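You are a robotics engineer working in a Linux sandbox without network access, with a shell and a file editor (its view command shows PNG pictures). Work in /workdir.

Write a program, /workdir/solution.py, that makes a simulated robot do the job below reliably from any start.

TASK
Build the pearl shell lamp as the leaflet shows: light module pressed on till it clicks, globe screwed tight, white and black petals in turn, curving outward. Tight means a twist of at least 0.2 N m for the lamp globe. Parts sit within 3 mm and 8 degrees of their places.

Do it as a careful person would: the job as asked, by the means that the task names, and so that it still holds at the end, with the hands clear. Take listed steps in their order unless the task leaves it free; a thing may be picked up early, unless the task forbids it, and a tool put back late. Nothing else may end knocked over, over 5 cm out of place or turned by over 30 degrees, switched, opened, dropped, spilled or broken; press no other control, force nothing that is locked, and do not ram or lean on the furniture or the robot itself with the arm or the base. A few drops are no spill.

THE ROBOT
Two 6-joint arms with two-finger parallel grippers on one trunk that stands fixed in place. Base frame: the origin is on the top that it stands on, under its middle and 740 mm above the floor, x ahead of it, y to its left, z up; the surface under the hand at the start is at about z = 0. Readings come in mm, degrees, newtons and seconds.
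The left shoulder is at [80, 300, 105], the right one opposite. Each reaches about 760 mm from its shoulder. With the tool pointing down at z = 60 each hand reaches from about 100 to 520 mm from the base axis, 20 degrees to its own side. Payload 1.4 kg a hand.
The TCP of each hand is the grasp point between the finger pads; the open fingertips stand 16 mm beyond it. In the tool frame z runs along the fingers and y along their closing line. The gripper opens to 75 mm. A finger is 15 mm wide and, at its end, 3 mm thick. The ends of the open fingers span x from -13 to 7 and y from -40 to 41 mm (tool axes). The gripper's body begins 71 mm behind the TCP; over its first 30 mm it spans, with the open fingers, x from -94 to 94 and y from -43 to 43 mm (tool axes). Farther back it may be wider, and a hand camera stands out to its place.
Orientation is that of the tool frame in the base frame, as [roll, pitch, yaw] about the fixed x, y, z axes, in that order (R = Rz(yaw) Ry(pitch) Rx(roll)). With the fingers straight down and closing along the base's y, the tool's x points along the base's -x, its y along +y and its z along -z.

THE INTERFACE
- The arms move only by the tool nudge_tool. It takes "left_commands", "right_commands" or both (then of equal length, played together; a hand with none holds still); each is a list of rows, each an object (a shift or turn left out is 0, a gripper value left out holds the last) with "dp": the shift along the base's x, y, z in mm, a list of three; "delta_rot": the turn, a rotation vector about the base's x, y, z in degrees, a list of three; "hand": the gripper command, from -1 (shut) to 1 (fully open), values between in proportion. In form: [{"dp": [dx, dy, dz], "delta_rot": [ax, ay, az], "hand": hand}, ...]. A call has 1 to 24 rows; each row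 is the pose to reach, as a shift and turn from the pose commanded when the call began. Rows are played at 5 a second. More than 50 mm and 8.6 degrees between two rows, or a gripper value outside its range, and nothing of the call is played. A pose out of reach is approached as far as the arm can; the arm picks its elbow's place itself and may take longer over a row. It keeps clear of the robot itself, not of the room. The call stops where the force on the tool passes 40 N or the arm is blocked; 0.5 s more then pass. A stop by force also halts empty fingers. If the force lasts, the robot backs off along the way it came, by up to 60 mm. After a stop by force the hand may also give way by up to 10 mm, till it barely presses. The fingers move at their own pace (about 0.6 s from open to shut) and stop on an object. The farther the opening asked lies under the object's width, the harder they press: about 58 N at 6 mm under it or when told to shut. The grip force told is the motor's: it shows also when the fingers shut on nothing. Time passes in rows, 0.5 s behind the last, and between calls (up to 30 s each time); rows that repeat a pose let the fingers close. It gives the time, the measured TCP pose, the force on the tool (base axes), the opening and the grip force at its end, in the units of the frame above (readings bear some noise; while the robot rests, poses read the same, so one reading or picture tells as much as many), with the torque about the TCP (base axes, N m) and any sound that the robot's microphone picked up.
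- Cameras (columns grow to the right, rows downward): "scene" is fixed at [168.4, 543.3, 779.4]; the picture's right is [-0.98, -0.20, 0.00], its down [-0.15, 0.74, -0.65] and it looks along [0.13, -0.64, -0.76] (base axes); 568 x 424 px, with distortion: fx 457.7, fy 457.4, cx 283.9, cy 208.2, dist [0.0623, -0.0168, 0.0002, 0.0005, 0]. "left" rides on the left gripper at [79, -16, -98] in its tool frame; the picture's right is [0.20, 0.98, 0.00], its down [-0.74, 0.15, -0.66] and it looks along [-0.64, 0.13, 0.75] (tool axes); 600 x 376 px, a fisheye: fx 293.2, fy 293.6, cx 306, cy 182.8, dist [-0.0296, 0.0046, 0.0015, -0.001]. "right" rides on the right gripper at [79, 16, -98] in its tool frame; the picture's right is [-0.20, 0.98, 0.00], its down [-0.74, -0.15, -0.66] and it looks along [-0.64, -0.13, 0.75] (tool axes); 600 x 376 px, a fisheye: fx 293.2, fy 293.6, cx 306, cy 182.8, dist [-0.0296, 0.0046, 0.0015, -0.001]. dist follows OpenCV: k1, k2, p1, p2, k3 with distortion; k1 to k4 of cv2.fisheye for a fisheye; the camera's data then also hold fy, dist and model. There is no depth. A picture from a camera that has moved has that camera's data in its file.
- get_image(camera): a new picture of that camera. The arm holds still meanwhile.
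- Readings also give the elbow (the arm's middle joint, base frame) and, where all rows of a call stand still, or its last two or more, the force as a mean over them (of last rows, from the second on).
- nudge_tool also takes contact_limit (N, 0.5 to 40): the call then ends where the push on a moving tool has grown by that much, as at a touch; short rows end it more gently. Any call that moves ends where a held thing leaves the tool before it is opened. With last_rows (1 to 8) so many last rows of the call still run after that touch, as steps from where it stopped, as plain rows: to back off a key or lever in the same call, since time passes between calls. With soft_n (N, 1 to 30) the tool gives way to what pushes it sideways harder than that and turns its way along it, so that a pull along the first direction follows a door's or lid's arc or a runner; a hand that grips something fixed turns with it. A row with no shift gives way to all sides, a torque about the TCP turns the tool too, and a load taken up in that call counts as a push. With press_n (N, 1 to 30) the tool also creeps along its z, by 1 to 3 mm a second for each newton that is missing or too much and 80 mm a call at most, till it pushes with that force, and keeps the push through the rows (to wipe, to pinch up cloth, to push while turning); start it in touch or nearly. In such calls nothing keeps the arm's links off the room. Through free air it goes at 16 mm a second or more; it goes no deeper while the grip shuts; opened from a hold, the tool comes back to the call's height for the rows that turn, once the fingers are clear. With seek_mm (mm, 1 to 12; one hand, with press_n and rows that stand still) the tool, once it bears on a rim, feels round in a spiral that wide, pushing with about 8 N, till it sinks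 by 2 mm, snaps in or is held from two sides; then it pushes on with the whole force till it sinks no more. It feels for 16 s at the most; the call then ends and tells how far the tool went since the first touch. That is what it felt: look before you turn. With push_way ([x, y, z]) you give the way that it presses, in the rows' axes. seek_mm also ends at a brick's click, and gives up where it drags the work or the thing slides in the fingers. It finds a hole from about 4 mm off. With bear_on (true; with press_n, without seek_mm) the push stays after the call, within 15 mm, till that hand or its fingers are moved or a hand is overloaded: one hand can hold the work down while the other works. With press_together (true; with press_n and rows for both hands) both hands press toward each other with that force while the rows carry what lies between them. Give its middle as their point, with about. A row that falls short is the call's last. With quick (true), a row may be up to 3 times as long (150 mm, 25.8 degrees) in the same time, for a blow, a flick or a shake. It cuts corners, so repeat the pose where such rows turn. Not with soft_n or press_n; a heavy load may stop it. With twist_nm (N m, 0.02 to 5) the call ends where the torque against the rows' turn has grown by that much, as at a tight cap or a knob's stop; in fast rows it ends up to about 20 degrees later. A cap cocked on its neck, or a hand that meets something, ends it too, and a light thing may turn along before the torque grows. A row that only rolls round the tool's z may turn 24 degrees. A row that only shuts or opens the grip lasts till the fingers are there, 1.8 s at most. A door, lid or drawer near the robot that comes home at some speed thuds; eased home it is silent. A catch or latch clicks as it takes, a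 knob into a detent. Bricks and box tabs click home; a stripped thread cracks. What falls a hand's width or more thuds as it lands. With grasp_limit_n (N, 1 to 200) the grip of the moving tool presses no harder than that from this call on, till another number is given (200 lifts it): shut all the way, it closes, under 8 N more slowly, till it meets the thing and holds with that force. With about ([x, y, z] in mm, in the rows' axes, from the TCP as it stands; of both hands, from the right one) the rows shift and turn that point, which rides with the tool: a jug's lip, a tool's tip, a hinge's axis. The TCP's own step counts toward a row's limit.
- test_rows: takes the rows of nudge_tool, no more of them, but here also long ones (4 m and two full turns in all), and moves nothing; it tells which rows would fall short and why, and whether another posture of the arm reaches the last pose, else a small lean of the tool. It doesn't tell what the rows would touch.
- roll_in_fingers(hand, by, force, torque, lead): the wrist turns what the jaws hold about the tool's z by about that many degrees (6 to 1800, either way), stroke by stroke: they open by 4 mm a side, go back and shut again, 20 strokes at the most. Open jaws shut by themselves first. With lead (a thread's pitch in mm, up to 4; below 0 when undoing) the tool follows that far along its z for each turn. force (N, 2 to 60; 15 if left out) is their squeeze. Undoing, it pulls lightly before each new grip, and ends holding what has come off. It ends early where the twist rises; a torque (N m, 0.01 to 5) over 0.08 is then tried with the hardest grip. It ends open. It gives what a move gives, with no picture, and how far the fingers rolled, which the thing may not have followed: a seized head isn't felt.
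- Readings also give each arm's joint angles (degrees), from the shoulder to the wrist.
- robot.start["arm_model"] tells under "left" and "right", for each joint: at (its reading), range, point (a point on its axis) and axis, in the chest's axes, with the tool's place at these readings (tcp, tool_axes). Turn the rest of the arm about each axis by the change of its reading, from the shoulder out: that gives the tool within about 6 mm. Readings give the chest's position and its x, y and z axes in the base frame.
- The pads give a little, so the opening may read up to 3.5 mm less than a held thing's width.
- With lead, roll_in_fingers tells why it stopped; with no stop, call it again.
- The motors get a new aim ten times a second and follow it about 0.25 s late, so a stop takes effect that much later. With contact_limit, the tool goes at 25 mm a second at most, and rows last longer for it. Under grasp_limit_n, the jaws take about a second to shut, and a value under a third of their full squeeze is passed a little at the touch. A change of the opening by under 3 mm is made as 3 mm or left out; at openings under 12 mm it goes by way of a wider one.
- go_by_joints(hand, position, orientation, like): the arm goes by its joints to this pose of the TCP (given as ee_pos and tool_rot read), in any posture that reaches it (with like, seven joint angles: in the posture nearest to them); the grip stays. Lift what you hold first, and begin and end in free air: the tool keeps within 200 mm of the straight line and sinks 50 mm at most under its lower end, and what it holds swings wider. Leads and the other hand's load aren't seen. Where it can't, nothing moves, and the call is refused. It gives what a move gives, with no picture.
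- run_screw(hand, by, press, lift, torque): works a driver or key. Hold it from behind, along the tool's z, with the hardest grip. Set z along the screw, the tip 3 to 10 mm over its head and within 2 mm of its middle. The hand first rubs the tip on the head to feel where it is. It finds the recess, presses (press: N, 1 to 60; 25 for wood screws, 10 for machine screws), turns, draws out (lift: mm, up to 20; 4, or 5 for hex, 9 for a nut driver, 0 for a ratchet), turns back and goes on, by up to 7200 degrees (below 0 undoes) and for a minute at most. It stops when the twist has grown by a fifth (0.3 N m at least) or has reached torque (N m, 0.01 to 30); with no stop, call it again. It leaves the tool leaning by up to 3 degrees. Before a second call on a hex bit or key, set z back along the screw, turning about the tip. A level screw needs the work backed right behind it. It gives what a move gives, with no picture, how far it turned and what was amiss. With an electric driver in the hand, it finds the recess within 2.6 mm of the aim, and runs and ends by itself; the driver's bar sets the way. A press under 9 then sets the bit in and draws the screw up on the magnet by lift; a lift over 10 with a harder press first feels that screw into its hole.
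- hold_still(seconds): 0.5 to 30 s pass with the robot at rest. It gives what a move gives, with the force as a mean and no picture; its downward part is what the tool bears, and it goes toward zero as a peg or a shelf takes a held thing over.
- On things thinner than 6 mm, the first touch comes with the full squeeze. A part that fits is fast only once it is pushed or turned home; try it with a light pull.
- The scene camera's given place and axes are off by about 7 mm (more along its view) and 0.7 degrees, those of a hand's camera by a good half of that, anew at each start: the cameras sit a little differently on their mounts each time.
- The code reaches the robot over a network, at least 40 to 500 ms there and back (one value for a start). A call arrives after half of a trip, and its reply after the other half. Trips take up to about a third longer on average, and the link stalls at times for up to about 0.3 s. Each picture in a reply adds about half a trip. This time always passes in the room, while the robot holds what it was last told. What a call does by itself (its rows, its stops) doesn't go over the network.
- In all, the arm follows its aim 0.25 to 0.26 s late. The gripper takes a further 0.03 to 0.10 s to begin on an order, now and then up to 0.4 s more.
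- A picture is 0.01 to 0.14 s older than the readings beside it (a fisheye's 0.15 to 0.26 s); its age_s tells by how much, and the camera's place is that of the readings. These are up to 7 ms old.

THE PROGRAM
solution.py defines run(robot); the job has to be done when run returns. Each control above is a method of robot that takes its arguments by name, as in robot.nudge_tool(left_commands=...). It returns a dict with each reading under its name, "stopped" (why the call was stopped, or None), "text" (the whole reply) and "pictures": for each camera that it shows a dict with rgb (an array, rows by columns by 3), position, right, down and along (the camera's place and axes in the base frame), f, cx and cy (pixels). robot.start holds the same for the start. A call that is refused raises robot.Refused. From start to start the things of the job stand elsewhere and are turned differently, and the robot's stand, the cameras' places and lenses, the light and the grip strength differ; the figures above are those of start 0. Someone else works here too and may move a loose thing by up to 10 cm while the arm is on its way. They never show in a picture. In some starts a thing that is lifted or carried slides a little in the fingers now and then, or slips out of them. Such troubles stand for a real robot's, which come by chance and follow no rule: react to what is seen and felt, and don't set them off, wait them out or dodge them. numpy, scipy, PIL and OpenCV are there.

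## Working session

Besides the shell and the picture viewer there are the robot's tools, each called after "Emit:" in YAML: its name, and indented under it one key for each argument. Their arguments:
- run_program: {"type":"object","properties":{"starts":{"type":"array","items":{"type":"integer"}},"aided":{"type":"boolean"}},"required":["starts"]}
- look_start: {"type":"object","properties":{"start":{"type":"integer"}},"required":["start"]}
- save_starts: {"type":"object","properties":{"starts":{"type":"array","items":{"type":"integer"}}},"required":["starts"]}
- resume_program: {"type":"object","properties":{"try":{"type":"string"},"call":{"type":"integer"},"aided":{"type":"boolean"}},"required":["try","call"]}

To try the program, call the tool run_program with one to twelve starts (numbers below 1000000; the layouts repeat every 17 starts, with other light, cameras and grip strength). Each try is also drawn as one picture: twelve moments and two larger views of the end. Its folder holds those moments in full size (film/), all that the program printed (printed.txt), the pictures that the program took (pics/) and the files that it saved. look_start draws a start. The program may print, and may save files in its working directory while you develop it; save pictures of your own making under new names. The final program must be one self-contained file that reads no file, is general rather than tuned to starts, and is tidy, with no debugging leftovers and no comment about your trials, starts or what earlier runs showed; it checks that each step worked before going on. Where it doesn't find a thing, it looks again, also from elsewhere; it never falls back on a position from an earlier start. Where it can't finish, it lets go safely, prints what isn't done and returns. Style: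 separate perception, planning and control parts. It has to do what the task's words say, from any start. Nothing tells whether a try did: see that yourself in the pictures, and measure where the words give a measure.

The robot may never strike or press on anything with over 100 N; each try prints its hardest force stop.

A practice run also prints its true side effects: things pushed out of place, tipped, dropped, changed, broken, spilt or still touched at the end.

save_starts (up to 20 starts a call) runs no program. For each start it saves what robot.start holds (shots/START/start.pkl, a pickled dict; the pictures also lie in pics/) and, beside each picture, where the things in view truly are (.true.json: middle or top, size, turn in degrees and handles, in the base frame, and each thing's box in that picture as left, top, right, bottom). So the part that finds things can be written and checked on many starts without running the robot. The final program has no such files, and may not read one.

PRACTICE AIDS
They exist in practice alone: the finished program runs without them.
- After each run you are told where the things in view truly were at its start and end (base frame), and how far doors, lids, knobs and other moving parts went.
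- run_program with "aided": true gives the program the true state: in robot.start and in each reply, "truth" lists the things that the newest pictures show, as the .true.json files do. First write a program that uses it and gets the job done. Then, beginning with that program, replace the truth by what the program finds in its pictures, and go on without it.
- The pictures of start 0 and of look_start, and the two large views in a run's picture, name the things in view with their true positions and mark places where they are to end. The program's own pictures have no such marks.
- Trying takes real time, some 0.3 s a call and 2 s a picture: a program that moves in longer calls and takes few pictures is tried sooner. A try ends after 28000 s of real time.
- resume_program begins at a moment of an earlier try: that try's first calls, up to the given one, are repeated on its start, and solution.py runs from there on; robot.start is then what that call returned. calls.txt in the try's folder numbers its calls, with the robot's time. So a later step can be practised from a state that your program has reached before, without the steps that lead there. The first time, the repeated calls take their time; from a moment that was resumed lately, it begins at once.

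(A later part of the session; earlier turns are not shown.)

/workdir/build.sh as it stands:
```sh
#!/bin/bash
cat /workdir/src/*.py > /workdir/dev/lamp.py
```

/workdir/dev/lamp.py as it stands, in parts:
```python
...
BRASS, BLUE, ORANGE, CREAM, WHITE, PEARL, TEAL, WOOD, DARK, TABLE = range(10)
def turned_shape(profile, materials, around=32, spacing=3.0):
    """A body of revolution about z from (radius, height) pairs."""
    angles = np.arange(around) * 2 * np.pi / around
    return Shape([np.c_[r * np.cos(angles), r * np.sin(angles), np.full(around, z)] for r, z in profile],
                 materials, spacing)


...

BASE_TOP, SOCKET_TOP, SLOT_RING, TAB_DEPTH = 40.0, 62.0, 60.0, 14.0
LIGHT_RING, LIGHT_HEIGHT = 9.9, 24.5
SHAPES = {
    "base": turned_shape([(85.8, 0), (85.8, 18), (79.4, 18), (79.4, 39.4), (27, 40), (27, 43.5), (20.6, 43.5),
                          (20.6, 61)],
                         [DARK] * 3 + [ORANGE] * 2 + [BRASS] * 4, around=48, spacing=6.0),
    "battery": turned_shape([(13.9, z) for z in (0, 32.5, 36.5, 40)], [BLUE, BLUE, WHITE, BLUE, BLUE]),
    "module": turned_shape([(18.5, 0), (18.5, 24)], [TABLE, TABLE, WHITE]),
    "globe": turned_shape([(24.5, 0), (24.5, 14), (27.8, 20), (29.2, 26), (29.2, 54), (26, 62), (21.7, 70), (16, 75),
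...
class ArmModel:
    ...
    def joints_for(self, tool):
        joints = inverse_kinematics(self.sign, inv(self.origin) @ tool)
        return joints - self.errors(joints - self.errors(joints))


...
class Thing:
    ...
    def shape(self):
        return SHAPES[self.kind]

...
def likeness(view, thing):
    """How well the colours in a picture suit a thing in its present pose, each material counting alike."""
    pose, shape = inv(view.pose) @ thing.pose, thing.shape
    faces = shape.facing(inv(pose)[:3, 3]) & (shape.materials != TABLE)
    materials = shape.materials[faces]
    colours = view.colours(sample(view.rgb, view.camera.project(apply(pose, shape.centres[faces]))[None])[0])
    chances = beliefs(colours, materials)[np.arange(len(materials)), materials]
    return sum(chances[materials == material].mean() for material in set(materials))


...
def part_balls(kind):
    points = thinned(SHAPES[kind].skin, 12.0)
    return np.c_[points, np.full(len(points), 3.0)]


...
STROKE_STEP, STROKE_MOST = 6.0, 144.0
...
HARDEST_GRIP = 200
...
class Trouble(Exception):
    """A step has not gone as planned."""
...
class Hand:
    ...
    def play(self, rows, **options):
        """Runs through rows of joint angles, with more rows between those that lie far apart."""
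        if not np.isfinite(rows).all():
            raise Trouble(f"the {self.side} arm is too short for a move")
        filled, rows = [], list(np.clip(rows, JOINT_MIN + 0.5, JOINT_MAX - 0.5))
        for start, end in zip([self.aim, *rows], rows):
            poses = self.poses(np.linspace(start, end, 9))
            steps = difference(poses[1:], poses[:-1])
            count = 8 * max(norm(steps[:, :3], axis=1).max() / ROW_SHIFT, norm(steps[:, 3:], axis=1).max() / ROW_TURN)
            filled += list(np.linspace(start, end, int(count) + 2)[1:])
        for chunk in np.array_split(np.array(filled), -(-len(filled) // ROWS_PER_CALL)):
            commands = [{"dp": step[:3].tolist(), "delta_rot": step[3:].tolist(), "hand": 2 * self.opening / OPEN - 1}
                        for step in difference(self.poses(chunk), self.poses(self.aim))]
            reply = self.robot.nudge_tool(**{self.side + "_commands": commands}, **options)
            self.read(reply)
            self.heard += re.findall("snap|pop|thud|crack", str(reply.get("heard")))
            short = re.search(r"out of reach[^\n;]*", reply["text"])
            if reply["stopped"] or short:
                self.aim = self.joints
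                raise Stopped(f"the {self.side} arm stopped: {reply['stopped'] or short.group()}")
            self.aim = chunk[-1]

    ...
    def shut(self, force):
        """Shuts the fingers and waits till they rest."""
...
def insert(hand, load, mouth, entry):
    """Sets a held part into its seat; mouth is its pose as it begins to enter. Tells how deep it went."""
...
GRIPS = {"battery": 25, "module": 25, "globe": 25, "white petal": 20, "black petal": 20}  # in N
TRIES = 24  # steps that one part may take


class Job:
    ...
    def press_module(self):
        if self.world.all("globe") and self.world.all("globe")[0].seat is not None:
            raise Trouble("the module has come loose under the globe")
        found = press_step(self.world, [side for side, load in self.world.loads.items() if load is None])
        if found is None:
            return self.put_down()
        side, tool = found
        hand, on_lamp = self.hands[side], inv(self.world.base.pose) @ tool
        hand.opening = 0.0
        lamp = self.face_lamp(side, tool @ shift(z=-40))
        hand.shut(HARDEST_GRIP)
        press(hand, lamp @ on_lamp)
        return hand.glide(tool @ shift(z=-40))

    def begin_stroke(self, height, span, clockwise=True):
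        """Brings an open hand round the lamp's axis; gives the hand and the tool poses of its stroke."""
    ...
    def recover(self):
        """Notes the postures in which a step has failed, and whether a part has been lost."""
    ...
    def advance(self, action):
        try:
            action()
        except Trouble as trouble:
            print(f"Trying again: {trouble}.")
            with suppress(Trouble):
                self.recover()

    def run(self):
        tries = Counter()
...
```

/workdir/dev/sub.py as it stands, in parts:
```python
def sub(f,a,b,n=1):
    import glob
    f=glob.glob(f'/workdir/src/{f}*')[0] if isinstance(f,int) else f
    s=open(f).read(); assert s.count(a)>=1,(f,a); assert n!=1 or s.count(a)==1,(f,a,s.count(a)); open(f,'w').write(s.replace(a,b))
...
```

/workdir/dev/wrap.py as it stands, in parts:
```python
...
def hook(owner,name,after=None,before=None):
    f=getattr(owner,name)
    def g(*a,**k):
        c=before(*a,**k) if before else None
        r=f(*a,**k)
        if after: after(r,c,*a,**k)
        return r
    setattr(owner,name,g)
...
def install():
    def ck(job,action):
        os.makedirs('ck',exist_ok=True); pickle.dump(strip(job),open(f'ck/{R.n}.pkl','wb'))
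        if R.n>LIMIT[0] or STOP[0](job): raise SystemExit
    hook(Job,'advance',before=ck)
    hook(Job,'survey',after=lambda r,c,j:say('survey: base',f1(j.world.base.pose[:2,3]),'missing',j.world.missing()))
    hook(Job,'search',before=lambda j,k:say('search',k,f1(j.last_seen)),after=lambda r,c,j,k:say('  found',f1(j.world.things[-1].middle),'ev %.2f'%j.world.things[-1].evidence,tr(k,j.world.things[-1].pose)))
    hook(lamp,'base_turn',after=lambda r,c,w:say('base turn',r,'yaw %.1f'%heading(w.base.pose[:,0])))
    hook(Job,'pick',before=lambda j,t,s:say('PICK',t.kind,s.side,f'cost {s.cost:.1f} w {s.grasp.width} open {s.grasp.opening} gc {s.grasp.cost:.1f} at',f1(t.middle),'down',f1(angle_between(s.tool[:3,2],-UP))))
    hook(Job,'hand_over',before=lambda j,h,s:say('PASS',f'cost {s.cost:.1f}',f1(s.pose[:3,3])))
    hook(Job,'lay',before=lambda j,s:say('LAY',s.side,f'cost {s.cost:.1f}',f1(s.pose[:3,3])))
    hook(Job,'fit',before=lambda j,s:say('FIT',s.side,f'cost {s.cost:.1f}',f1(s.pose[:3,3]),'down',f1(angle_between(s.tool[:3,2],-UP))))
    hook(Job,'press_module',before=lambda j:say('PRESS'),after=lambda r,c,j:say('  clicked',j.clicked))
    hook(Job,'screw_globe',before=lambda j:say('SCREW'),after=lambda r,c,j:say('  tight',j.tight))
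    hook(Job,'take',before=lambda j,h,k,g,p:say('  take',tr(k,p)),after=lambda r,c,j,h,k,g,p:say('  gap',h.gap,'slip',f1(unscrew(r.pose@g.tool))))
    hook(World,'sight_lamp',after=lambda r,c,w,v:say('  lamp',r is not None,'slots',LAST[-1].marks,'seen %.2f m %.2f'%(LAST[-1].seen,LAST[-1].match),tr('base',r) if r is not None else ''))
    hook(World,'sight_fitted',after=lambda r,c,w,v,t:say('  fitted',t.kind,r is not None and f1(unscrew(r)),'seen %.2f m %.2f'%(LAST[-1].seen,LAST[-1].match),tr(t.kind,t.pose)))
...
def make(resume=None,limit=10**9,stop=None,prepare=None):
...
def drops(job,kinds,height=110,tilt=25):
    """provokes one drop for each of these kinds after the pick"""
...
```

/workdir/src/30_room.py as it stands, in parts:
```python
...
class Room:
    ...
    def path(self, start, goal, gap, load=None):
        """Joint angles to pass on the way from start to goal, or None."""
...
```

```bash
cd /workdir; cat dev/sub.py; cat > /tmp/e.py <<'EOF'
import sys; sys.path.insert(0,'/workdir/dev')
from sub import *
sub(15,'turned_shape([(18.5, 0), (18.5, 24)], [TABLE, TABLE, WHITE])','turned_shape([(14.5, 18), (14.5, 0), (18.5, 0), (18.5, 24)], [TABLE, TABLE, WHITE, TABLE, WHITE])')
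sub(25,'''    materials = shape.materials[faces]
''','''    if not faces.any():
        return 0.0
    materials = shape.materials[faces]
''')
sub(50,'''            hand.shut(HARDEST_GRIP)
            with suppress(Stopped):
                hand.play(hand.arm.joints_for(stroke[:int(abs(angle) / STROKE_STEP) + 2]) + hand.bias)
''','''            hand.shut(HARDEST_GRIP)
            if abs(hand.gap - SOCKET_WIDTH) < 4:
                with suppress(Stopped):
                    hand.play(hand.arm.joints_for(stroke[:int(abs(angle) / STROKE_STEP) + 2]) + hand.bias)
''')
sub(15,'BASE_TOP, SOCKET_TOP, SLOT_RING, TAB_DEPTH = 40.0, 62.0, 60.0, 14.0','BASE_TOP, SOCKET_TOP, SOCKET_WIDTH, SLOT_RING, TAB_DEPTH = 40.0, 62.0, 40.0, 60.0, 14.0')
EOF
python /tmp/e.py; cat src/30_room.py; cat build.sh
```

```text
def sub(f,a,b,n=1):
    import glob
    f=glob.glob(f'/workdir/src/{f}*')[0] if isinstance(f,int) else f
    s=open(f).read(); assert s.count(a)>=1,(f,a); assert n!=1 or s.count(a)==1,(f,a,s.count(a)); open(f,'w').write(s.replace(a,b))
def cut(f,a,b,new):
    """replace from start of a up to (not including) b"""
    import glob
    f=glob.glob(f'/workdir/src/{f}*')[0] if isinstance(f,int) else f
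    s=open(f).read(); assert s.count(a)==1,(f,a,s.count(a)); i=s.index(a); j=s.index(b,i+1) if b else len(s); open(f,'w').write(s[:i]+new+s[j:])


# ======================================================================================
# PLANNING: free space, paths, grasps and the way of each part to the lamp
# ======================================================================================

OPEN = 75.0
PARKED = np.array([-45.0, -30, 97, 70, 90, 0])
JOINT_WEIGHTS = np.array([1.5, 1.3, 1.0, 0.9, 0.9, 0.7])
FAR = 30.0  # clearances beyond this are not told apart
LEAFLET_FOOT, LEAFLET_LEAN = 470.0, 0.73  # the leaflet stands behind the parts and leans back

# Bodies are lists of balls: x, y, z, radius.
ARM_BALLS = [
    np.array([(0, 0, z, 38) for z in (60, 110, 160, 210)] + [(0, 0, 264, 48)]),
    np.array([(x, 0, 60, 38) for x in (20, 70, 120, 170, 210)]),
    np.array([(0, 0, 0, 44), (37, 0, 0, 40)]),
    np.array([(0, 0, 0, 40)])]
BERTH = np.outer([20] * 5 + [48, 48, 42], [0, 0, 0, 1])  # the robot keeps the other arm so far from the lower links
PALM_BALLS = np.array([(x, y, -82, 22) for x in (-76, -45, -14) for y in (-27, 0, 27)]
                      + [(-44, 0, z, 33) for z in (-110, -135)] + [(25, 0, -106, 18), (52, 0, -104, 20)])
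BODY_BALLS = np.array(  # the arms' mounts and the mast, with the margin that the robot keeps from them
    [(57, (300 + y) * side, 35, 48) for side in (1, -1) for y in (-68, -34, 0, 34, 68)]
    + [(68, 300, 100, 63), (68, -300, 100, 63), (-2, 0, 42, 60)]
    + [(-4, 0, z, 50) for z in range(70, 700, 35)], float)


@lru_cache(maxsize=64)
def hand_balls(side, gap):
    balls = []
    for z in (14.5, 10, 5, 0, -6, -13, -21, -30, -41, -54):
        back, front, *edges = (np.interp(z, FINGER_SECTIONS[:, 0], column) for column in FINGER_SECTIONS.T[1:])
        size = (edges[2] - edges[1]) / 2
        for x in np.linspace(back + size * 0.6, front - size * 0.8, int((front - back) / (2 * size + 1)) + 2):
            inner, outer = (np.interp(x, (back, front), pair) for pair in (edges[:2], edges[:1:-1]))
            radius = max((outer - inner) / 2, 0.7 * size)
            balls += [(x, way * (gap / 2 + inner + radius), z, radius) for way in (1, -1)]
    return np.r_[balls, PALM_BALLS, [(*ArmModel.MOUNT * [1, SIDES[side], 1], 16)]]


@lru_cache(maxsize=None)
def part_balls(kind):
    points = thinned(SHAPES[kind].skin, 12.0)
    return np.c_[points, np.full(len(points), 3.0)]


def placed(pose, balls):
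    points = apply(pose, balls[:, :3])
    return np.concatenate([points, np.broadcast_to(balls[:, 3:], points.shape[:-1] + (1,))], -1)


def gap_between(balls, others):
    """The least gap between each of several bodies and one other body."""
    flat = balls.reshape(-1, 4)
    gaps = (cdist(flat[:, :3], others[:, :3]) - others[:, 3]).min(1) - flat[:, 3]
    return gaps.reshape(balls.shape[:-1]).min(-1)


@dataclass
class Posture:
    """An arm's joints, the gap of its fingers, and the balls of what it holds, in the tool's frame."""

    joints: np.ndarray
    gap: float = OPEN
    load: np.ndarray = field(default_factory=lambda: np.zeros((0, 4)))


def arm_balls(arm, posture):
    """The balls of the upper arm, of the rest of the arm, and of the hand with its load."""
    *links, tool = arm.links(posture.joints)
    upper, *lower = (placed(link, balls) for link, balls in zip(links, ARM_BALLS))
    return upper, np.concatenate(lower, -2), placed(tool, np.r_[hand_balls(arm.side, round(posture.gap)), posture.load])


class Room:
    """The free space of one arm among the things and beside the other arm."""

    def __init__(self, world, side, things, other=None):
        self.world, self.side, self.arm = world, side, world.arms[side]
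        self.cloud = cKDTree(np.concatenate([[0 * UP]] + [apply(thing.pose, thing.shape.skin) for thing in things]))
        self.height = self.cloud.maxes[2]
        upper, lower, hand = arm_balls(world.arms[other_side(side)], other or Posture(PARKED))
        self.other = np.concatenate([upper, lower, hand], -2).reshape(-1, 4)
        self.bodies = np.r_[BODY_BALLS, np.concatenate([upper, lower + BERTH, hand], -2).reshape(-1, 4)]
        self.wall = world.free_ahead

    def clearance(self, joints, gap, load=None):
        """How far the arm keeps from everything, for each row of joint angles."""
        posture = Posture(joints, gap) if load is None else Posture(joints, gap, load)
        upper, lower, hand = arm_balls(self.arm, posture)
        balls = np.concatenate([lower, hand], 1)
        x, _, z, radius = np.moveaxis(balls, -1, 0)
        gaps = np.minimum(z - radius + 3 * (radius < 3), FAR)
        gaps = np.minimum(gaps, np.where(z - radius < 290, (self.wall - x + LEAFLET_LEAN * z) * 0.8 - radius, FAR))
        for chosen, size in ((radius < 8, 8), (radius >= 8, 45)):
            chosen &= z - radius < self.height + FAR
            near = self.cloud.query(balls[chosen][:, :3], distance_upper_bound=FAR + size)[0]
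            gaps[chosen] = np.minimum(gaps[chosen], near - radius[chosen])
        near = (cdist(self.bodies[:, :3], balls[:, [0, 5, 7, 8, -1], :3].reshape(-1, 3)).min(1) < 330)
        gaps = np.minimum(gaps.min(1), gap_between(balls, self.bodies[near]) if near.any() else FAR)
        own = norm(hand[:, :, None, :3] - upper[:, None, :, :3], axis=-1) - hand[:, :, None, 3] - upper[:, None, :, 3]
        barred = cdist(joints, self.world.barred[self.side]).min(1, initial=FAR)
        berth = gap_between(np.concatenate([upper, lower + BERTH], 1), self.other)
        return np.min([gaps, own.min((1, 2)), barred, berth], 0)

    def wariness(self, joints):
        """A cost for each row of joint angles that grows with the steps that have failed near it."""
        return 2 * np.nan_to_num(np.exp(-(cdist(joints, self.world.mishaps[self.side]) / 15) ** 2)).sum(1)

    def costs(self, stations, least=0.0):
        """The cost of each candidate that has to pass all stations, each of tool poses and a gap.

        It rises steeply before the joints' limits, the stretched arm and the least clearance.
        """
        joints = [self.arm.joints_for(tools) for tools, _ in stations]
        margin = np.min([joint_margin(q) for q in joints], 0)
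        elbow = np.nan_to_num(np.min([q[:, 2] for q in joints], 0))
        room = np.where((margin > 1.5) & (elbow > 21), FAR, -np.inf)
        for q, (_, gaps) in zip(joints, stations):
            gaps = np.broadcast_to(gaps, room.shape)
            for gap in np.unique(gaps):
                chosen = (gaps == gap) & (room > least)
                if chosen.any():
                    room[chosen] = np.minimum(room[chosen], self.clearance(q[chosen], gap))
        cost = (np.interp(margin, (1.5, 4, 8, 16, 40), (12, 3, 1, 0.5, 0.2))
                + np.interp(room - least, (0, 2, 3, 5, 10, 30), (16, 6, 3, 1.5, 0.7, 0.2))
                + np.interp(elbow, (21, 28, 40, 55), (12, 3, 1, 0))
                + np.max([self.wariness(q) for q in joints], 0))
        return np.where(room > least, cost, np.inf)

    def path(self, start, goal, gap, load=None):
        """Joint angles to pass on the way from start to goal, or None."""
        ends = np.array([start, goal])
        tools = self.arm.tool(ends)
        nodes = [ends, self.arm.joints_for(tools @ shift(z=-50))]
        nodes += [self.arm.joints_for(shift(z=rise) @ tools) for rise in (40, 90, 160)]
        for posture in ([-25, 95, 70, 90], [-10, 70, 75, 90], [-50, 110, 60, 90]):
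            nodes.append(np.c_[ends[:, 0], [posture] * 2, ends[:, 5]])
        random = np.random.default_rng(0)
        for extra in (0, 40, 150):
            nodes.append(start + random.random((extra, 1)) * (goal - start) + random.normal(0, 25, (extra, 6)))
            points = np.concatenate(nodes)
            points = np.r_[ends, points[2:][joint_margin(points[2:]) > 3]]
            room = self.clearance(points, gap, load)
            usable = (room > 8) | (np.arange(len(points)) < 2)
            way = self.shortest_way(points[usable], room[usable], gap, load)
            if way is not None:
                return way
        return None

    def shortest_way(self, points, room, gap, load):
        queue, reached = [(0.0, 0.0, 0, [])], set()
        lengths = cdist(points * JOINT_WEIGHTS, points * JOINT_WEIGHTS) + 5
        for _ in range(600):
            if not queue:
                break
            _, length, node, way = heapq.heappop(queue)
            if node in reached or way and not self.passable(points[[way[-1], node]], room[[way[-1], node]], gap, load):
                continue
            if node == 1:
                return points[way[1:] + [1]]
            reached.add(node)
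            for onward in set(range(len(points))) - reached:
                total = length + lengths[node, onward]
                heapq.heappush(queue, (total + lengths[onward, 1] * (onward != 1), total, onward, way + [node]))
        return None

    def passable(self, ends, room, gap, load):
        """Whether a straight move of the joints keeps well clear; less is asked close to tight ends."""
        travel = 7 * norm((ends[1] - ends[0]) * JOINT_WEIGHTS)
        share = np.linspace(0, 1, int(travel / 20) + 3)[1:-1]
        needed = np.minimum(room[0] - 1 + share * travel / 25, room[1] - 1 + (1 - share) * travel / 25)
        joints = ends[0] + share[:, None] * (ends[1] - ends[0])
        return all((self.clearance(joints[k::3], gap, load) > np.minimum(needed[k::3], 20)).all()
                   for k in (1, 0, 2) if len(share) > k)


def other_side(side):
    return "right" if side == "left" else "left"


def nearer_first(point):
    return sorted(SIDES, key=lambda side: -SIDES[side] * point[1])
#!/bin/bash
cat /workdir/src/*.py > /workdir/dev/lamp.py
```

```bash
cd /workdir; cat > /tmp/e.py <<'EOF'
import sys; sys.path.insert(0,'/workdir/dev')
from sub import *
sub(50,'''        try:
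            action()
        except Trouble as trouble:
            print(f"Trying again: {trouble}.")
            with suppress(Trouble):
                self.recover()
''','''        try:
            action()
        except FAULTS as fault:
            print(f"Trying again: {fault}.")
            with suppress(Trouble):
                self.recover()
''')
sub(50,'''TRIES = 24  # steps that one part may take
''','''TRIES = 24  # steps that one part may take
FAULTS = (Trouble, ArithmeticError, LookupError, ValueError, cv2.error)  # after these a step is planned anew
''')
sub(40,'''            reply = self.robot.nudge_tool(**{self.side + "_commands": commands}, **options)
''','''            try:
                reply = self.robot.nudge_tool(**{self.side + "_commands": commands}, **options)
            except self.robot.Refused as refusal:
                raise Trouble(f"a move of the {self.side} arm was refused: {refusal}") from refusal
''')
sub('/workdir/dev/wrap.py','''    hook(Job,'advance',before=ck)
''','''    hook(Job,'advance',before=ck)
    def exc(j):
        if not isinstance(sys.exc_info()[1],Trouble): print('BUG',traceback.format_exc()[-900:])
    hook(Job,'recover',before=exc)
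''')
EOF
python /tmp/e.py; ./build.sh; grep -n "np.sum(weight \* columns)" -B3 -A2 src/20_vision.py; cat > solution.py <<'EOF'
import sys,os; sys.path.insert(0,'/workdir/dev'); import wrap
n=int(os.getcwd().split('start')[-1]); run=wrap.make(limit=1300,prepare=(lambda j:wrap.drops(j,['module'],85,20)) if n in (166,167) else None)
EOF
python -c "
import sys; sys.path.insert(0,'dev'); import lamp; print(lamp.SHAPES['module'].middle, len(lamp.part_balls('module')))"
```

```text
195-            light, dark = np.median(red[window][far & ~gap]), np.percentile(red[window][labels[window] == label], 40)
196-            weight = np.clip(((light - red[window]) / max(light - dark, 1) - 0.2) / 0.6, 0, 1) * near
197-            rows, columns = np.indices(weight.shape)
198:            marks.append(np.array([np.sum(weight * columns), np.sum(weight * rows)]) / weight.sum()
199-                         + [left - 4, top - 4])
200-        return self.camera.rays(np.reshape(marks, (-1, 2)))
[ 0.  0. 12.] 37
```

Emit:
run_program:
  starts: [155,161,159,165,166,167,168,169]
  aided: true

```text
start 155: the program ran to its end; ended at 1032 s after 628 calls; force stops 0; side effects: petal white2 is still touched; picture: runs/052_start155/film.png
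truly, at the start (base frame, mm): lamp base middle [170.0, -78.0, 31.0], turned 109.0 degrees; lamp battery middle [288.0, 86.0, 20.0], turned -152.0 degrees; white shell petal middle [157.0, 103.0, 10.0], turned -142.0 degrees; white shell petal middle [420.0, 133.0, 15.0], turned -103.0 degrees; white shell petal middle [431.0, 244.0, 10.0], turned -157.0 degrees; black shell petal middle [363.0, -466.0, 16.0], turned 180.0 degrees; black shell petal middle [213.0, -324.0, 10.0], turned 155.0 degrees; black shell petal middle [482.0, -205.0, 10.0], turned 71.0 degrees; light module middle [411.0, -174.0, 12.0], turned 37.0 degrees; lamp globe middle [341.0, -69.0, 29.0], turned 88.0 degrees; leaflet middle [597.0, 82.0, 133.0], turned -86.0 degrees; polished half shell middle [670.0, -450.0, 6.0], turned -90.0 degrees; polished half shell middle [610.0, -600.0, 6.0], turned -20.0 degrees
truly, at the end (base frame, mm): lamp base middle [176.0, -70.0, 31.0], turned 126.0 degrees; white shell petal middle [207.0, -2.0, 74.0], turned -24.0 degrees; white shell petal middle [228.0, 476.0, 287.0], turned -44.0 degrees; white shell petal middle [221.0, -131.0, 74.0], turned -144.0 degrees; black shell petal middle [363.0, -466.0, 16.0], turned 180.0 degrees; black shell petal middle [213.0, -324.0, 10.0], turned 155.0 degrees; black shell petal middle [482.0, -205.0, 10.0], turned 71.0 degrees; lamp globe middle [176.0, -70.0, 83.0], turned -139.0 degrees
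35 troubles; Not done: fitting white petal 3, fitting black petal 1, fitting black petal 2, fitting black petal 3 | [628 1032s] END cpu 79

start 161: the program ran to its end; ended at 2171 s after 1311 calls; force stops 0; side effects: petal black2 is still touched; picture: runs/052_start161/film.png
truly, at the start (base frame, mm): lamp base middle [390.0, 248.0, 31.0], turned 105.0 degrees; lamp battery middle [147.0, 341.0, 20.0], turned 97.0 degrees; white shell petal middle [182.0, 490.0, 10.0], turned -16.0 degrees; white shell petal middle [352.0, 467.0, 16.0], turned -73.0 degrees; white shell petal middle [326.0, 391.0, 10.0], turned -93.0 degrees; black shell petal middle [480.0, -91.0, 10.0], turned -46.0 degrees; black shell petal middle [453.0, 40.0, 10.0], turned 47.0 degrees; black shell petal middle [255.0, -27.0, 10.0], turned -33.0 degrees; light module middle [77.0, 84.0, 12.0], turned 75.0 degrees; lamp globe middle [191.0, 158.0, 29.0], turned -133.0 degrees; leaflet middle [616.0, 333.0, 133.0], turned -89.0 degrees; polished half shell middle [610.0, -300.0, 6.0], turned -20.0 degrees; polished half shell middle [670.0, -150.0, 6.0], turned -90.0 degrees
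truly, at the end (base frame, mm): lamp base middle [389.0, 247.0, 31.0], turned 104.0 degrees; white shell petal middle [404.0, 173.0, 75.0], turned -166.0 degrees; white shell petal middle [317.0, 267.0, 74.0], turned 74.0 degrees; white shell petal middle [443.0, 299.0, 74.0], turned -46.0 degrees; black shell petal middle [371.0, 320.0, 74.0], turned 14.0 degrees; black shell petal middle [270.0, 0.0, 149.0], turned -107.0 degrees; black shell petal middle [335.0, 194.0, 74.0], turned 134.0 degrees; lamp globe middle [389.0, 247.0, 83.0], turned -107.0 degrees; polished half shell middle [670.0, -150.0, 6.0], turned -90.0 degrees; polished half shell middle [610.0, -300.0, 6.0], turned -20.0 degrees
9 troubles; [1311 2171s] stopped by harness | [1311 2171s] END cpu 106

start 159: the program ran to its end; ended at 1663 s after 894 calls; force stops 0; side effects: none; picture: runs/052_start159/film.png
truly, at the start (base frame, mm): lamp base middle [417.0, 17.0, 31.0], turned -11.0 degrees; lamp battery middle [496.0, 235.0, 20.0], turned -177.0 degrees; white shell petal middle [272.0, 51.0, 10.0], turned 145.0 degrees; white shell petal middle [280.0, 396.0, 10.0], turned 78.0 degrees; white shell petal middle [115.0, -17.0, 10.0], turned -120.0 degrees; black shell petal middle [351.0, -267.0, 16.0], turned 96.0 degrees; black shell petal middle [313.0, -446.0, 10.0], turned 14.0 degrees; black shell petal middle [296.0, -278.0, 10.0], turned -48.0 degrees; light module middle [72.0, -132.0, 12.0], turned 130.0 degrees; lamp globe middle [231.0, -76.0, 29.0], turned 98.0 degrees; leaflet middle [650.0, 80.0, 133.0], turned -95.0 degrees; polished half shell middle [670.0, -450.0, 6.0], turned -90.0 degrees; polished half shell middle [610.0, -600.0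, 6.0], turned -20.0 degrees
truly, at the end (base frame, mm): lamp base middle [418.0, 17.0, 31.0], turned -11.0 degrees; white shell petal middle [369.0, -40.0, 74.0], turned 139.0 degrees; white shell petal middle [393.0, 88.0, 74.0], turned 19.0 degrees; black shell petal middle [467.0, 74.0, 74.0], turned -41.0 degrees; black shell petal middle [344.0, 32.0, 74.0], turned 79.0 degrees; black shell petal middle [442.0, -54.0, 74.0], turned -161.0 degrees; lamp globe middle [418.0, 17.0, 83.0], turned -135.0 degrees
2 troubles; The lamp is built. | [894 1663s] END cpu 94

start 165: the program ran to its end; ended at 1258 s after 779 calls; force stops 0; side effects: none; picture: runs/052_start165/film.png
truly, at the start (base frame, mm): lamp base middle [356.0, -13.0, 31.0], turned -98.0 degrees; lamp battery middle [102.0, -37.0, 20.0], turned -146.0 degrees; white shell petal middle [173.0, 154.0, 10.0], turned -19.0 degrees; white shell petal middle [310.0, 109.0, 10.0], turned 108.0 degrees; white shell petal middle [250.0, 195.0, 10.0], turned -109.0 degrees; black shell petal middle [185.0, 1.0, 10.0], turned -147.0 degrees; black shell petal middle [253.0, -302.0, 10.0], turned 46.0 degrees; black shell petal middle [285.0, -196.0, 10.0], turned 85.0 degrees; light module middle [470.0, -200.0, 12.0], turned -144.0 degrees; lamp globe middle [179.0, -152.0, 29.0], turned -74.0 degrees; leaflet middle [602.0, 113.0, 133.0], turned -94.0 degrees; polished half shell middle [670.0, -400.0, 6.0], turned -90.0 degrees; polished half shell middle [610.0, -550.0, 6.0], turned -20.0 degrees
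truly, at the end (base frame, mm): lamp base middle [356.0, -13.0, 31.0], turned -98.0 degrees; white shell petal middle [367.0, 61.0, 74.0], turned -8.0 degrees; white shell petal middle [415.0, -60.0, 74.0], turned -128.0 degrees; white shell petal middle [286.0, -41.0, 74.0], turned 112.0 degrees; black shell petal middle [346.0, -88.0, 74.0], turned 172.0 degrees; black shell petal middle [297.0, 34.0, 74.0], turned 52.0 degrees; black shell petal middle [426.0, 15.0, 74.0], turned -68.0 degrees; lamp globe middle [356.0, -13.0, 83.0], turned -176.0 degrees
3 troubles; The lamp is built. | [779 1258s] END cpu 92

start 166: the program ran to its end; ended at 1977 s after 1333 calls; force stops 0; side effects: none; picture: runs/052_start166/film.png
truly, at the start (base frame, mm): lamp base middle [305.0, 54.0, 31.0], turned 174.0 degrees; lamp battery middle [284.0, 215.0, 20.0], turned 153.0 degrees; white shell petal middle [224.0, 383.0, 10.0], turned -22.0 degrees; white shell petal middle [424.0, 452.0, 10.0], turned -48.0 degrees; white shell petal middle [402.0, 309.0, 10.0], turned 171.0 degrees; black shell petal middle [461.0, -212.0, 10.0], turned 29.0 degrees; black shell petal middle [319.0, -314.0, 10.0], turned -163.0 degrees; black shell petal middle [317.0, -126.0, 10.0], turned -12.0 degrees; light module middle [199.0, -139.0, 12.0], turned 4.0 degrees; lamp globe middle [127.0, 92.0, 29.0], turned 127.0 degrees; leaflet middle [632.0, 174.0, 133.0], turned -86.0 degrees; polished half shell middle [670.0, -350.0, 6.0], turned -90.0 degrees; polished half shell middle [610.0, -500.0, 6.0], turned -20.0 degrees
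truly, at the end (base frame, mm): 
14 troubles; [1333 1977s] stopped by harness | [1333 1977s] END cpu 69

start 167: the program ran to its end; ended at 1852 s after 1365 calls; force stops 0; side effects: none; picture: runs/052_start167/film.png
truly, at the start (base frame, mm): lamp base middle [377.0, -178.0, 31.0], turned 82.0 degrees; lamp battery middle [212.0, 132.0, 20.0], turned 53.0 degrees; white shell petal middle [219.0, -105.0, 10.0], turned 29.0 degrees; white shell petal middle [133.0, -64.0, 10.0], turned -13.0 degrees; white shell petal middle [422.0, 20.0, 10.0], turned 174.0 degrees; black shell petal middle [309.0, -513.0, 10.0], turned 29.0 degrees; black shell petal middle [417.0, -481.0, 10.0], turned 151.0 degrees; black shell petal middle [202.0, -332.0, 10.0], turned -76.0 degrees; light module middle [249.0, 45.0, 12.0], turned 29.0 degrees; lamp globe middle [185.0, -214.0, 29.0], turned 43.0 degrees; leaflet middle [618.0, 63.0, 133.0], turned -83.0 degrees; polished half shell middle [670.0, -550.0, 6.0], turned -90.0 degrees
truly, at the end (base frame, mm): lamp base middle [377.0, -178.0, 31.0], turned 82.0 degrees; lamp battery middle [376.0, -178.0, 60.0], turned 43.0 degrees; white shell petal middle [219.0, -105.0, 10.0], turned 29.0 degrees; white shell petal middle [133.0, -64.0, 10.0], turned -13.0 degrees; white shell petal middle [422.0, 20.0, 10.0], turned 174.0 degrees; black shell petal middle [309.0, -513.0, 10.0], turned 29.0 degrees; black shell petal middle [417.0, -481.0, 10.0], turned 151.0 degrees; black shell petal middle [202.0, -332.0, 10.0], turned -76.0 degrees; light module middle [186.0, 107.0, 12.0], turned 62.0 degrees; lamp globe middle [185.0, -214.0, 29.0], turned 43.0 degrees
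16 troubles; [1365 1852s] stopped by harness | [1365 1852s] END cpu 77

start 168: the program ran to its end; ended at 1213 s after 715 calls; force stops 0; side effects: none; picture: runs/052_start168/film.png
truly, at the start (base frame, mm): lamp base middle [328.0, -21.0, 31.0], turned -74.0 degrees; lamp battery middle [201.0, 203.0, 20.0], turned -63.0 degrees; white shell petal middle [394.0, 201.0, 10.0], turned -18.0 degrees; white shell petal middle [244.0, 135.0, 15.0], turned 81.0 degrees; white shell petal middle [144.0, 60.0, 10.0], turned 154.0 degrees; black shell petal middle [377.0, -399.0, 10.0], turned -145.0 degrees; black shell petal middle [76.0, -157.0, 10.0], turned 75.0 degrees; black shell petal middle [188.0, -248.0, 10.0], turned -161.0 degrees; light module middle [309.0, 129.0, 12.0], turned -8.0 degrees; lamp globe middle [497.0, -184.0, 29.0], turned 79.0 degrees; leaflet middle [588.0, 151.0, 133.0], turned -95.0 degrees; polished half shell middle [620.0, -400.0, 6.0], turned -90.0 degrees; polished half shell middle [560.0, -550.0, 6.0], turned -20.0 degrees
truly, at the end (base frame, mm): lamp base middle [328.0, -21.0, 31.0], turned -74.0 degrees; white shell petal middle [402.0, -39.0, 74.0], turned -104.0 degrees; white shell petal middle [308.0, 52.0, 74.0], turned 16.0 degrees; white shell petal middle [276.0, -75.0, 74.0], turned 136.0 degrees; black shell petal middle [255.0, -3.0, 74.0], turned 76.0 degrees; black shell petal middle [381.0, 34.0, 74.0], turned -44.0 degrees; black shell petal middle [350.0, -93.0, 74.0], turned -164.0 degrees; lamp globe middle [328.0, -21.0, 83.0], turned -87.0 degrees; polished half shell middle [560.0, -550.0, 6.0], turned -20.0 degrees
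3 troubles; The lamp is built. | [715 1213s] END cpu 93

start 169: the program ran to its end; ended at 2371 s after 1364 calls; force stops 0; side effects: none; picture: runs/052_start169/film.png
truly, at the start (base frame, mm): lamp base middle [192.0, 44.0, 31.0], turned 164.0 degrees; lamp battery middle [254.0, 515.0, 20.0], turned -19.0 degrees; white shell petal middle [437.0, 450.0, 10.0], turned -56.0 degrees; white shell petal middle [214.0, 403.0, 10.0], turned -32.0 degrees; white shell petal middle [452.0, 113.0, 10.0], turned -23.0 degrees; black shell petal middle [364.0, -124.0, 17.0], turned 75.0 degrees; black shell petal middle [352.0, 27.0, 16.0], turned -4.0 degrees; black shell petal middle [246.0, -150.0, 10.0], turned 8.0 degrees; light module middle [120.0, -99.0, 12.0], turned -3.0 degrees; lamp globe middle [207.0, 251.0, 29.0], turned -17.0 degrees; leaflet middle [606.0, 373.0, 133.0], turned -90.0 degrees; polished half shell middle [610.0, -400.0, 6.0], turned -20.0 degrees; polished half shell middle [670.0, -250.0, 6.0], turned -90.0 degrees
truly, at the end (base frame, mm): lamp base middle [192.0, 44.0, 31.0], turned 164.0 degrees; white shell petal middle [265.0, 23.0, 74.0], turned -106.0 degrees; white shell petal middle [138.0, -8.0, 74.0], turned 134.0 degrees; white shell petal middle [175.0, 117.0, 74.0], turned 14.0 degrees; black shell petal middle [364.0, -124.0, 17.0], turned 75.0 degrees; black shell petal middle [352.0, 27.0, 16.0], turned -4.0 degrees; black shell petal middle [247.0, 96.0, 74.0], turned -46.0 degrees; lamp globe middle [192.0, 44.0, 83.0], turned 170.0 degrees
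11 troubles; [1364 2371s] stopped by harness | [1364 2371s] END cpu 161
```

```bash
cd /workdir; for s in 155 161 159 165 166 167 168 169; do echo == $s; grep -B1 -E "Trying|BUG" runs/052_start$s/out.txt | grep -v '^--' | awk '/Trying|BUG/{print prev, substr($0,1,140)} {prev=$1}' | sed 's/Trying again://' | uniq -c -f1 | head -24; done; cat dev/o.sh
```

```text
== 155
      1 [362  the white petal has not gone in well.
      1 [441  the right arm stopped: out of reach, approached as far as the arm can: row 2 (row 2: the arm would meet the other arm.
      9 [490  the right arm stopped: out of reach, approached as far as the arm can: row 1 (row 1: the arm would meet the other arm.
     24 [603  no way on for the white petal.
== 161
      2 [316  the white petal has not gone in well.
      4 [697  the black petal has not gone in well.
      1 [1076  the black petal has swung in the fingers.
      2 [1209  the black petal has not gone in well.
== 159
      1 [340  the white petal has not gone in well.
      1 [837  the black petal has not gone in well.
== 165
      1 [154  the globe has not gone in well.
      1 [487  the white petal has not gone in well.
      1 [659  the left arm stopped: out of reach, approached as far as the arm can: row 2 (row 2: the arm would meet the other arm.
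== 166
      1 [99  dropped.
     13 [101  the module is nowhere to be seen.
== 167
      1 [88  dropped.
     15 [90  the module is nowhere to be seen.
== 168
      2 [151  the globe has not gone in well.
      1 [670  the right arm stopped: out of reach, approached as far as the arm can: row 1 (row 1: the arm would meet the other arm.
== 169
      2 [439  the lamp had to be looked for.
      9 [648  the black petal is nowhere to be seen.
#!/bin/bash
# o.sh run [from-call] [n lines] [width]
grep -v "^   \[" /workdir/runs/$1*/out.txt | sed -E "s/\{'name': 'lamp globe', 'centre': (\[[^]]*\]).*'yaw': ([-0-9.]*).*/\1 \2/; s/ sd \[[^]]*\]//; s/; the commanded pose is now the measured one//; s/truth \[[^]]*\] //" | awk -v f=${2:-0} '/^\[[0-9]+ /{n=substr($1,2)+0} n>=f' | cut -c1-${4:-260} | awk '{k=substr($0,index($0,"]")+1); if(k!=p1 && k!=p2) print; p2=p1; p1=k}' | head -${3:-60}
```

```bash
cd /workdir; dev/o.sh 052_start155 0 22 170; echo ...; dev/o.sh 052_start155 395 50 220
```

```text
[42 55s] survey: base [170.8 -78.3] missing []
[42 55s] base turn 24 yaw -71.5
[45 78s]   lamp True slots 6 seen 0.77 m 0.84 tilt 0 err [-0. -0.7 0.6] dtilt 0.1
[57 95s]   lamp True slots 5 seen 0.95 m 0.89 tilt 0 err [-1.1 -1.1 1. ] dtilt 0.5
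[57 95s] base turn 12 yaw -57.0
[60 100s]   lamp True slots 5 seen 0.78 m 0.84 tilt 0 err [-1.9 -1.8 1.2] dtilt 0.7
[72 118s]   lamp True slots 4 seen 0.94 m 0.89 tilt 0 err [ 0.5 -1.2 0.5] dtilt 0.6
[72 118s] base turn 0 yaw -54.1
[72 118s] PICK battery right cost 3.4 w 27.0 open 46 gc 0.0 at [289.3 85.1 20. ] down 0.
[77 126s]   take tilt 0 err [-1.3 -2. -1.7] dtilt 1.6
[80 131s]   gap 26.9 slip [-0.8 0. -0.4 -0. 0.1 0. ]
[82 134s]   load own True 1 seen 0.64 q 0.94 step [-0.6 -0.1 -1.5 -0.1 -0.3 -0. ] tilt 0 err [-0.7 -1.3 -1.3] dtilt 1.6
[82 134s] FIT right cost 1.3 [176.4 -70.9 40. ] down 0.4
[85 138s]   load own True 1 seen 0.64 q 1.00 step [-0.1 -0.1 -0.3 -0.2 -0.2 -0. ] tilt 11 err [-0. -0.6 -0.3] dtilt 0.7
[85 138s]   lamp True slots 4 seen 0.66 m 0.84 tilt 0 err [-1.2 -0.9 0.9] dtilt 0.9
[96 157s]   insert 23.1 [-1.9 -0.3 7.6] [-2.2 -0.2 0.3] [-1.9 -0.1 -1. ] [-1.3 0.6 -1.8] [-0.2 1.4 -2.9] [-0.3 1.6 -3.6] [ 0.2 1.5 -4.8] [-0.7 1.1 -8.6] [ -0.7 1.2 -15.5]
[100 162s]   lamp True slots 4 seen 0.68 m 0.80 tilt 0 err [-0.2 -1.6 1.5] dtilt 0.5
[100 162s]   fitted battery [ 0.3 0.5 0.5 -0.5 0.6 -0. ] seen 0.68 m 0.55 tilt 0 err [-2.5 -0.5 0. ] dtilt 0.0
[100 162s] PICK module right cost 2.7 w 35.5 open 54 gc 0.0 at [ 409.5 -175.6 12. ] down 0.
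[105 168s]   take tilt 0 err [-0.9 -3.3 -0.6] dtilt 0.4
[108 174s]   gap 35.4 slip [-0.2 0. 1.2 0. 0.1 -0. ]
[110 176s]   load own True 1 seen 0.59 q 1.00 step [-0. -0.1 0. 0. -0.6 0. ] tilt 0 err [-0. -2.1 -0.8] dtilt 0.1
...
[395 658s]  m39 h8  go -2.5,0.2,-4.9 at 0.4,0.4,-3.4 r 7,-14,0 st 1.1,1.6,-0.9 Fz 5 
[397 661s]  m46 h8  go 0.4,0.4,-10.4 at 0.6,1.0,-11.2 r -0,0,0 st 1.4,1.1,-0.5 Fz -2 
[399 663s]  m50 h8  go 0.6,1.0,-17.0 at -0.3,-0.1,-12.2 r -1,1,0 st 2.0,1.6,-0.7 Fz 9 
[399 663s]   planted 12.2
[403 669s]   lamp True slots 3 seen 0.52 m 0.71 tilt 0 err [-1.8 -0.2 4.5] dtilt 2.9
[403 669s]   fitted white petal [-0.9 -0.3 -1.3 -1.8 2. 0.3] seen 0.85 m 0.72 tilt 4 err [-2.2 -1.7 1. ] dtilt -4.0
[403 669s] PICK white petal left cost 10.8 w 15.0 open 34.0 gc 0.0 at [432.4 243. 11.2] down 18.
[410 683s]   take tilt 108 err [ 0.9 -0.6 -2.5] dtilt -0.8
[413 689s]   gap 15.4 slip [-0.8 -0. -1. 0. -0.1 0. ]
[415 692s]   load own True 1 seen 0.57 q 0.98 step [-0.1 0.2 0.1 2.5 0. 0.1] tilt 111 err [ 1.2 -0.7 -1.2] dtilt -1.2
[415 692s] PASS cost 9.1 [398.8 108.3 124.4]
[418 698s]   load own True 8 seen 0.57 q 0.62 step [ 0.1 -0.2 -0.2 0.2 -0.1 -0. ] tilt 81 err [ 3.5 -0.1 1.5] dtilt -1.1
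[423 707s]   take tilt 82 err [ 2.3 -0.6 -1.9] dtilt -0.2
[426 712s]   gap 3.7 slip [-1.2 -0. 0.2 0. -0.3 -0. ]
[430 716s]   load other True 1 seen 0.73 q 0.85 step [ 0.3 -0.9 -0.5 -0.5 0.3 -0.1] tilt 81 err [2.2 0.7 0.1] dtilt 0.7
[431 719s] FITP right cost 2.7 [115.3 -77.1 26. ] az -174 down 38.
[435 730s]   lamp True slots 3 seen 0.52 m 0.87 tilt 0 err [ 0.4 -1.1 4.2] dtilt 1.3
[439 738s]  m83  eye -124/24/273 s0.81  at 1.1,6.1,17.7 r 15,5,2 st 5.0,5.0,-3.5 Fz 2 err [-2. -0.1 0.4] dtilt 5.4
[441 740s]  m74    at -2.0,-0.5,8.7 r 19,15,1 st 2.0,-1.5,0.1 Fz -3 
Trying again: the right arm stopped: out of reach, approached as far as the arm can: row 2 (row 2: the arm would meet the other arm.
[445 746s] PASS cost 20.6 [370.8 35. 157.3]
[454 765s]   take tilt 64 err [2.3 0.1 3.6] dtilt 0.6
[457 771s]   gap 15.2 slip [-1.4 -0. 1.7 0. -0.5 0. ]
[461 775s]   load other True 1 seen 0.88 q 0.72 step [-0. -0.6 0.8 -1.1 0.3 0.5] tilt 64 err [1.4 0.6 2.2] dtilt -0.3
[462 775s]   load own True 1 seen 0.62 q 0.79 step [ 0.1 -2.4 -0.1 -1. -0.5 0. ] tilt 64 err [ 2. -0.5 1.3] dtilt -0.6
[464 780s] PASS cost 10.3 [344.5 88.2 133.2]
[467 783s]   load own True 8 seen 0.63 q 0.74 step [ 0.2 -0.3 -0.3 0.8 -0.2 0.1] tilt 72 err [ 2.7 -0.9 1.8] dtilt 0.4
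[472 792s]   take tilt 72 err [ 0.9 -2.6 0.1] dtilt 0.2
[475 797s]   gap 3.7 slip [-1.9 -0. -0.3 0. -0. -0. ]
[479 802s]   load other True 1 seen 0.72 q 0.86 step [-0. -0.7 -0.9 -0.2 0.2 0. ] tilt 72 err [ 2.2 -2. 1.5] dtilt -0.3
[480 805s] FITP right cost 4.1 [115.3 -77.1 26. ] az -174 down 38.3
[484 815s]   lamp True slots 3 seen 0.52 m 0.84 tilt 0 err [ 0.2 -1.4 4.1] dtilt 1.4
[488 823s]  m79    at -4.6,0.3,21.9 r 10,9,1 st -1.1,0.1,-0.5 Fz 0 
[490 825s]  m71    at -2.2,-0.1,9.9 r 20,16,0 st 0.1,-0.8,0.1 Fz -4 
Trying again: the right arm stopped: out of reach, approached as far as the arm can: row 1 (row 1: the arm would meet the other arm.
[494 832s] FITP right cost 5.8 [115.3 -77.1 26. ] az -174 down 39.7
[496 834s] FITP right cost 7.8 [115.3 -77.1 26. ] az -174 down 39.7
[498 837s] FITP right cost 9.7 [115.3 -77.1 26. ] az -174 down 39.7
[500 840s] FITP right cost 11.7 [115.3 -77.1 26. ] az -174 down 39.7
[502 843s] FITP right cost 13.7 [115.3 -77.1 26. ] az -174 down 39.7
[504 846s] FITP right cost 15.7 [115.3 -77.1 26. ] az -174 down 39.7
[506 849s] FITP right cost 17.7 [115.3 -77.1 26. ] az -174 down 39.7
[508 851s] FITP right cost 19.7 [115.3 -77.1 26. ] az -174 down 39.7
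[510 854s] PASS cost 20.4 [370.8 35. 157.3]
[519 872s]   take tilt 59 err [ 2.3 -1.3 2.7] dtilt -0.5
[522 878s]   gap 15.5 slip [-1.9 -0. 1.5 0. -0.4 0. ]
[526 883s]   load other True 8 seen 0.85 q 0.67 step [-0. 0. 0.1 0.7 0.3 0.3] tilt 59 err [ 1.7 -0.6 1.3] dtilt 0.1
[527 883s]   load own True 1 seen 0.60 q 0.76 step [-0. 0.3 0.1 -1.3 -0.1 -0.2] tilt 59 err [2.4 0.1 2.8] dtilt -0.9
[529 888s] PASS cost 12.4 [395.9 -50.4 129.2]
[532 891s]   load own True 1 seen 0.60 q 0.93 step [-0. -0.3 -0.2 -0.2 0. -0.2] tilt 52 err [3.3 1.2 1.6] dtilt -1.5
```

```bash
cd /workdir; cat dev/oor.py; cat src/10_geometry.py | sed -n 1,200p
```

```text
"""oor.py NNN: all 'out of reach' stops"""
import sys,glob,pickle,re; sys.path.insert(0,'/workdir/dev')
import wrap; from wrap import *
for d in sorted(glob.glob(f'/workdir/runs/{sys.argv[1]}*')):
    if not os.path.exists(d+'/log.pkl'): continue
    L=pickle.load(open(d+'/log.pkl','rb'))['log']
    for n,name,k,r in L:
        if 'out of reach' in r.get('text',''):
            side=[s for s in SIDES if s+'_commands' in k][0]; o=other_side(side)
            m=re.search(r'[^\n]*out of reach[^\n]*',r['text']).group(0)
            print(d[-12:],n,side,len(k[side+'_commands']),f1(r[side+'_joint angles']),'tcp',f1(r[side+'_ee_pos']),'other',f1(r[o+'_joint angles']),f1(r[o+'_ee_pos'])); print('    ',m[:330])
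"""Builds the pearl shell lamp: battery, light module, globe, white petals, black petals.

Lengths are in mm and angles in degrees. A pose is a 4 x 4 matrix in the base frame.
The file has five parts: geometry, perception, planning, control and the job itself.
"""
import heapq
import itertools
import re
from collections import Counter
from contextlib import suppress
from dataclasses import dataclass, field, replace
from functools import cached_property, lru_cache, partial

import cv2
import numpy as np
from numpy.linalg import inv, norm
from scipy.linalg import block_diag
from scipy.optimize import least_squares, linear_sum_assignment
from scipy.spatial import cKDTree
from scipy.spatial.distance import cdist
from scipy.spatial.transform import Rotation

# ======================================================================================
# GEOMETRY: poses, the arms' kinematics and the shapes of the things
# ======================================================================================

UP = np.array([0.0, 0.0, 1.0])
SIDES = {"left": 1.0, "right": -1.0}


def shift(x=0.0, y=0.0, z=0.0):
    """A translation; like turn, it takes arrays and then gives a stack of poses."""
    x, y, z = np.broadcast_arrays(x, y, z)
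    pose = np.tile(np.eye(4), x.shape + (1, 1))
    pose[..., :3, 3] = np.stack([x, y, z], -1)
    return pose


def turn(axis, degrees):
    angle = np.radians(degrees)
    i, j = {"x": (1, 2), "y": (2, 0), "z": (0, 1)}[axis]
    pose = np.tile(np.eye(4), np.shape(angle) + (1, 1))
    pose[..., i, i] = pose[..., j, j] = np.cos(angle)
    pose[..., j, i] = np.sin(angle)
    pose[..., i, j] = -np.sin(angle)
    return pose


def make_pose(position, rotation):
    pose = shift(*np.moveaxis(np.asarray(position, float), -1, 0))
    pose[..., :3, :3] = rotation
    return pose


def screw(step):
    """The motion of a six-vector (a shift and a rotation vector), or a stack of them."""
    step = np.asarray(step, float)
    half = Rotation.from_rotvec(step[..., 3:] / 2, degrees=True).as_matrix()
    return make_pose((half @ step[..., :3, None])[..., 0], half @ half)


def unscrew(pose):
    rotation = Rotation.from_matrix(pose[..., :3, :3]).as_rotvec(degrees=True)
    back = Rotation.from_rotvec(-rotation / 2, degrees=True).as_matrix()
    return np.concatenate([(back @ pose[..., :3, 3:])[..., 0], rotation], -1)


def difference(goal, start):
    """The shift and the turn, both along the base's axes, that take start to goal."""
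    rotation = goal[..., :3, :3] @ np.swapaxes(start[..., :3, :3], -1, -2)
    return np.concatenate([goal[..., :3, 3] - start[..., :3, 3],
                           Rotation.from_matrix(rotation).as_rotvec(degrees=True)], -1)


def stepped(pose, step):
    """The reverse of difference."""
    return make_pose(pose[:3, 3] + step[..., :3], screw(step)[..., :3, :3] @ pose[:3, :3])


def apply(pose, points):
    return np.asarray(points, float) @ np.swapaxes(pose[..., :3, :3], -1, -2) + (
        pose[..., None, :3, 3] if pose.ndim > 2 else pose[:3, 3])


def unit(vectors):
    return vectors / np.maximum(norm(vectors, axis=-1, keepdims=True), 1e-9)


def heading(vector):
    return np.degrees(np.arctan2(vector[..., 1], vector[..., 0]))


def angle_between(a, b):
    return np.degrees(np.arccos(np.clip(np.sum(unit(a) * unit(b), -1), -1, 1)))


def wrapped(degrees, period=360.0):
    return (degrees + period / 2) % period - period / 2


JOINT_MIN = np.array([-148.0, -88, 2, -88, 2, -118])
JOINT_MAX = np.array([173.0, 118, 175, 88, 178, 118])
WRIST_TO_TOOL = shift(166.3, 0, -44) @ turn("y", 90)


def link_poses(side, joints):
    """The frames of the shoulder, the elbow, the forearm's end, the wrist and the tool."""
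    q = np.moveaxis(np.asarray(joints, float), -1, 0)
    shoulder = shift(60, 300 * side, 105) @ turn("z", -side * q[0]) @ shift(20) @ turn("y", q[1])
    elbow = shoulder @ shift(z=264) @ turn("y", q[2] - 90)
    forearm = elbow @ shift(245, 0, 60) @ turn("y", q[3])
    wrist = forearm @ shift(74) @ turn("z", side * (q[4] - 90))
    return shoulder, elbow, forearm, wrist, wrist @ turn("x", -side * q[5]) @ WRIST_TO_TOOL


def inverse_kinematics(side, tool):
    """The joint angles for tool poses; NaN where the arm is too short."""
    wrist = tool @ inv(WRIST_TO_TOOL)
    centre = wrist[..., :3, 3] - [60, 300 * side, 105]
    azimuth = heading(centre)
    local = turn("z", -azimuth) @ wrist
    swing = np.degrees(np.arcsin(np.clip(local[..., 1, 0], -1, 1)))
    pitch = (np.degrees(np.arctan2(-local[..., 2, 0], local[..., 0, 0])) + 90) % 360 - 90
    rest = turn("z", -swing) @ turn("y", -pitch) @ local
    roll = np.degrees(np.arctan2(rest[..., 2, 1], rest[..., 1, 1]))
    out = np.hypot(centre[..., 0], centre[..., 1]) - 20 - 74 * np.cos(np.radians(pitch))
    up = centre[..., 2] + 74 * np.sin(np.radians(pitch))
    upper, lower = 264.0, np.hypot(245, 60)
    cosine = (out ** 2 + up ** 2 - upper ** 2 - lower ** 2) / (2 * upper * lower)
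    bend = np.arccos(np.where(abs(cosine) <= 1, cosine, np.nan))
    lean = np.degrees(np.arctan2(out, up) - np.arctan2(lower * np.sin(bend), upper + lower * cosine))
    elbow = np.degrees(bend + np.arctan2(60, 245))
    return np.stack([-side * azimuth, lean, elbow, pitch - lean - elbow + 90, 90 + side * swing, -side * roll], -1)


def joint_margin(joints):
    """How far the joint that is nearest to its limit is from it."""
    return np.nan_to_num(np.minimum(joints - JOINT_MIN, JOINT_MAX - joints).min(-1), nan=-99.0)
```

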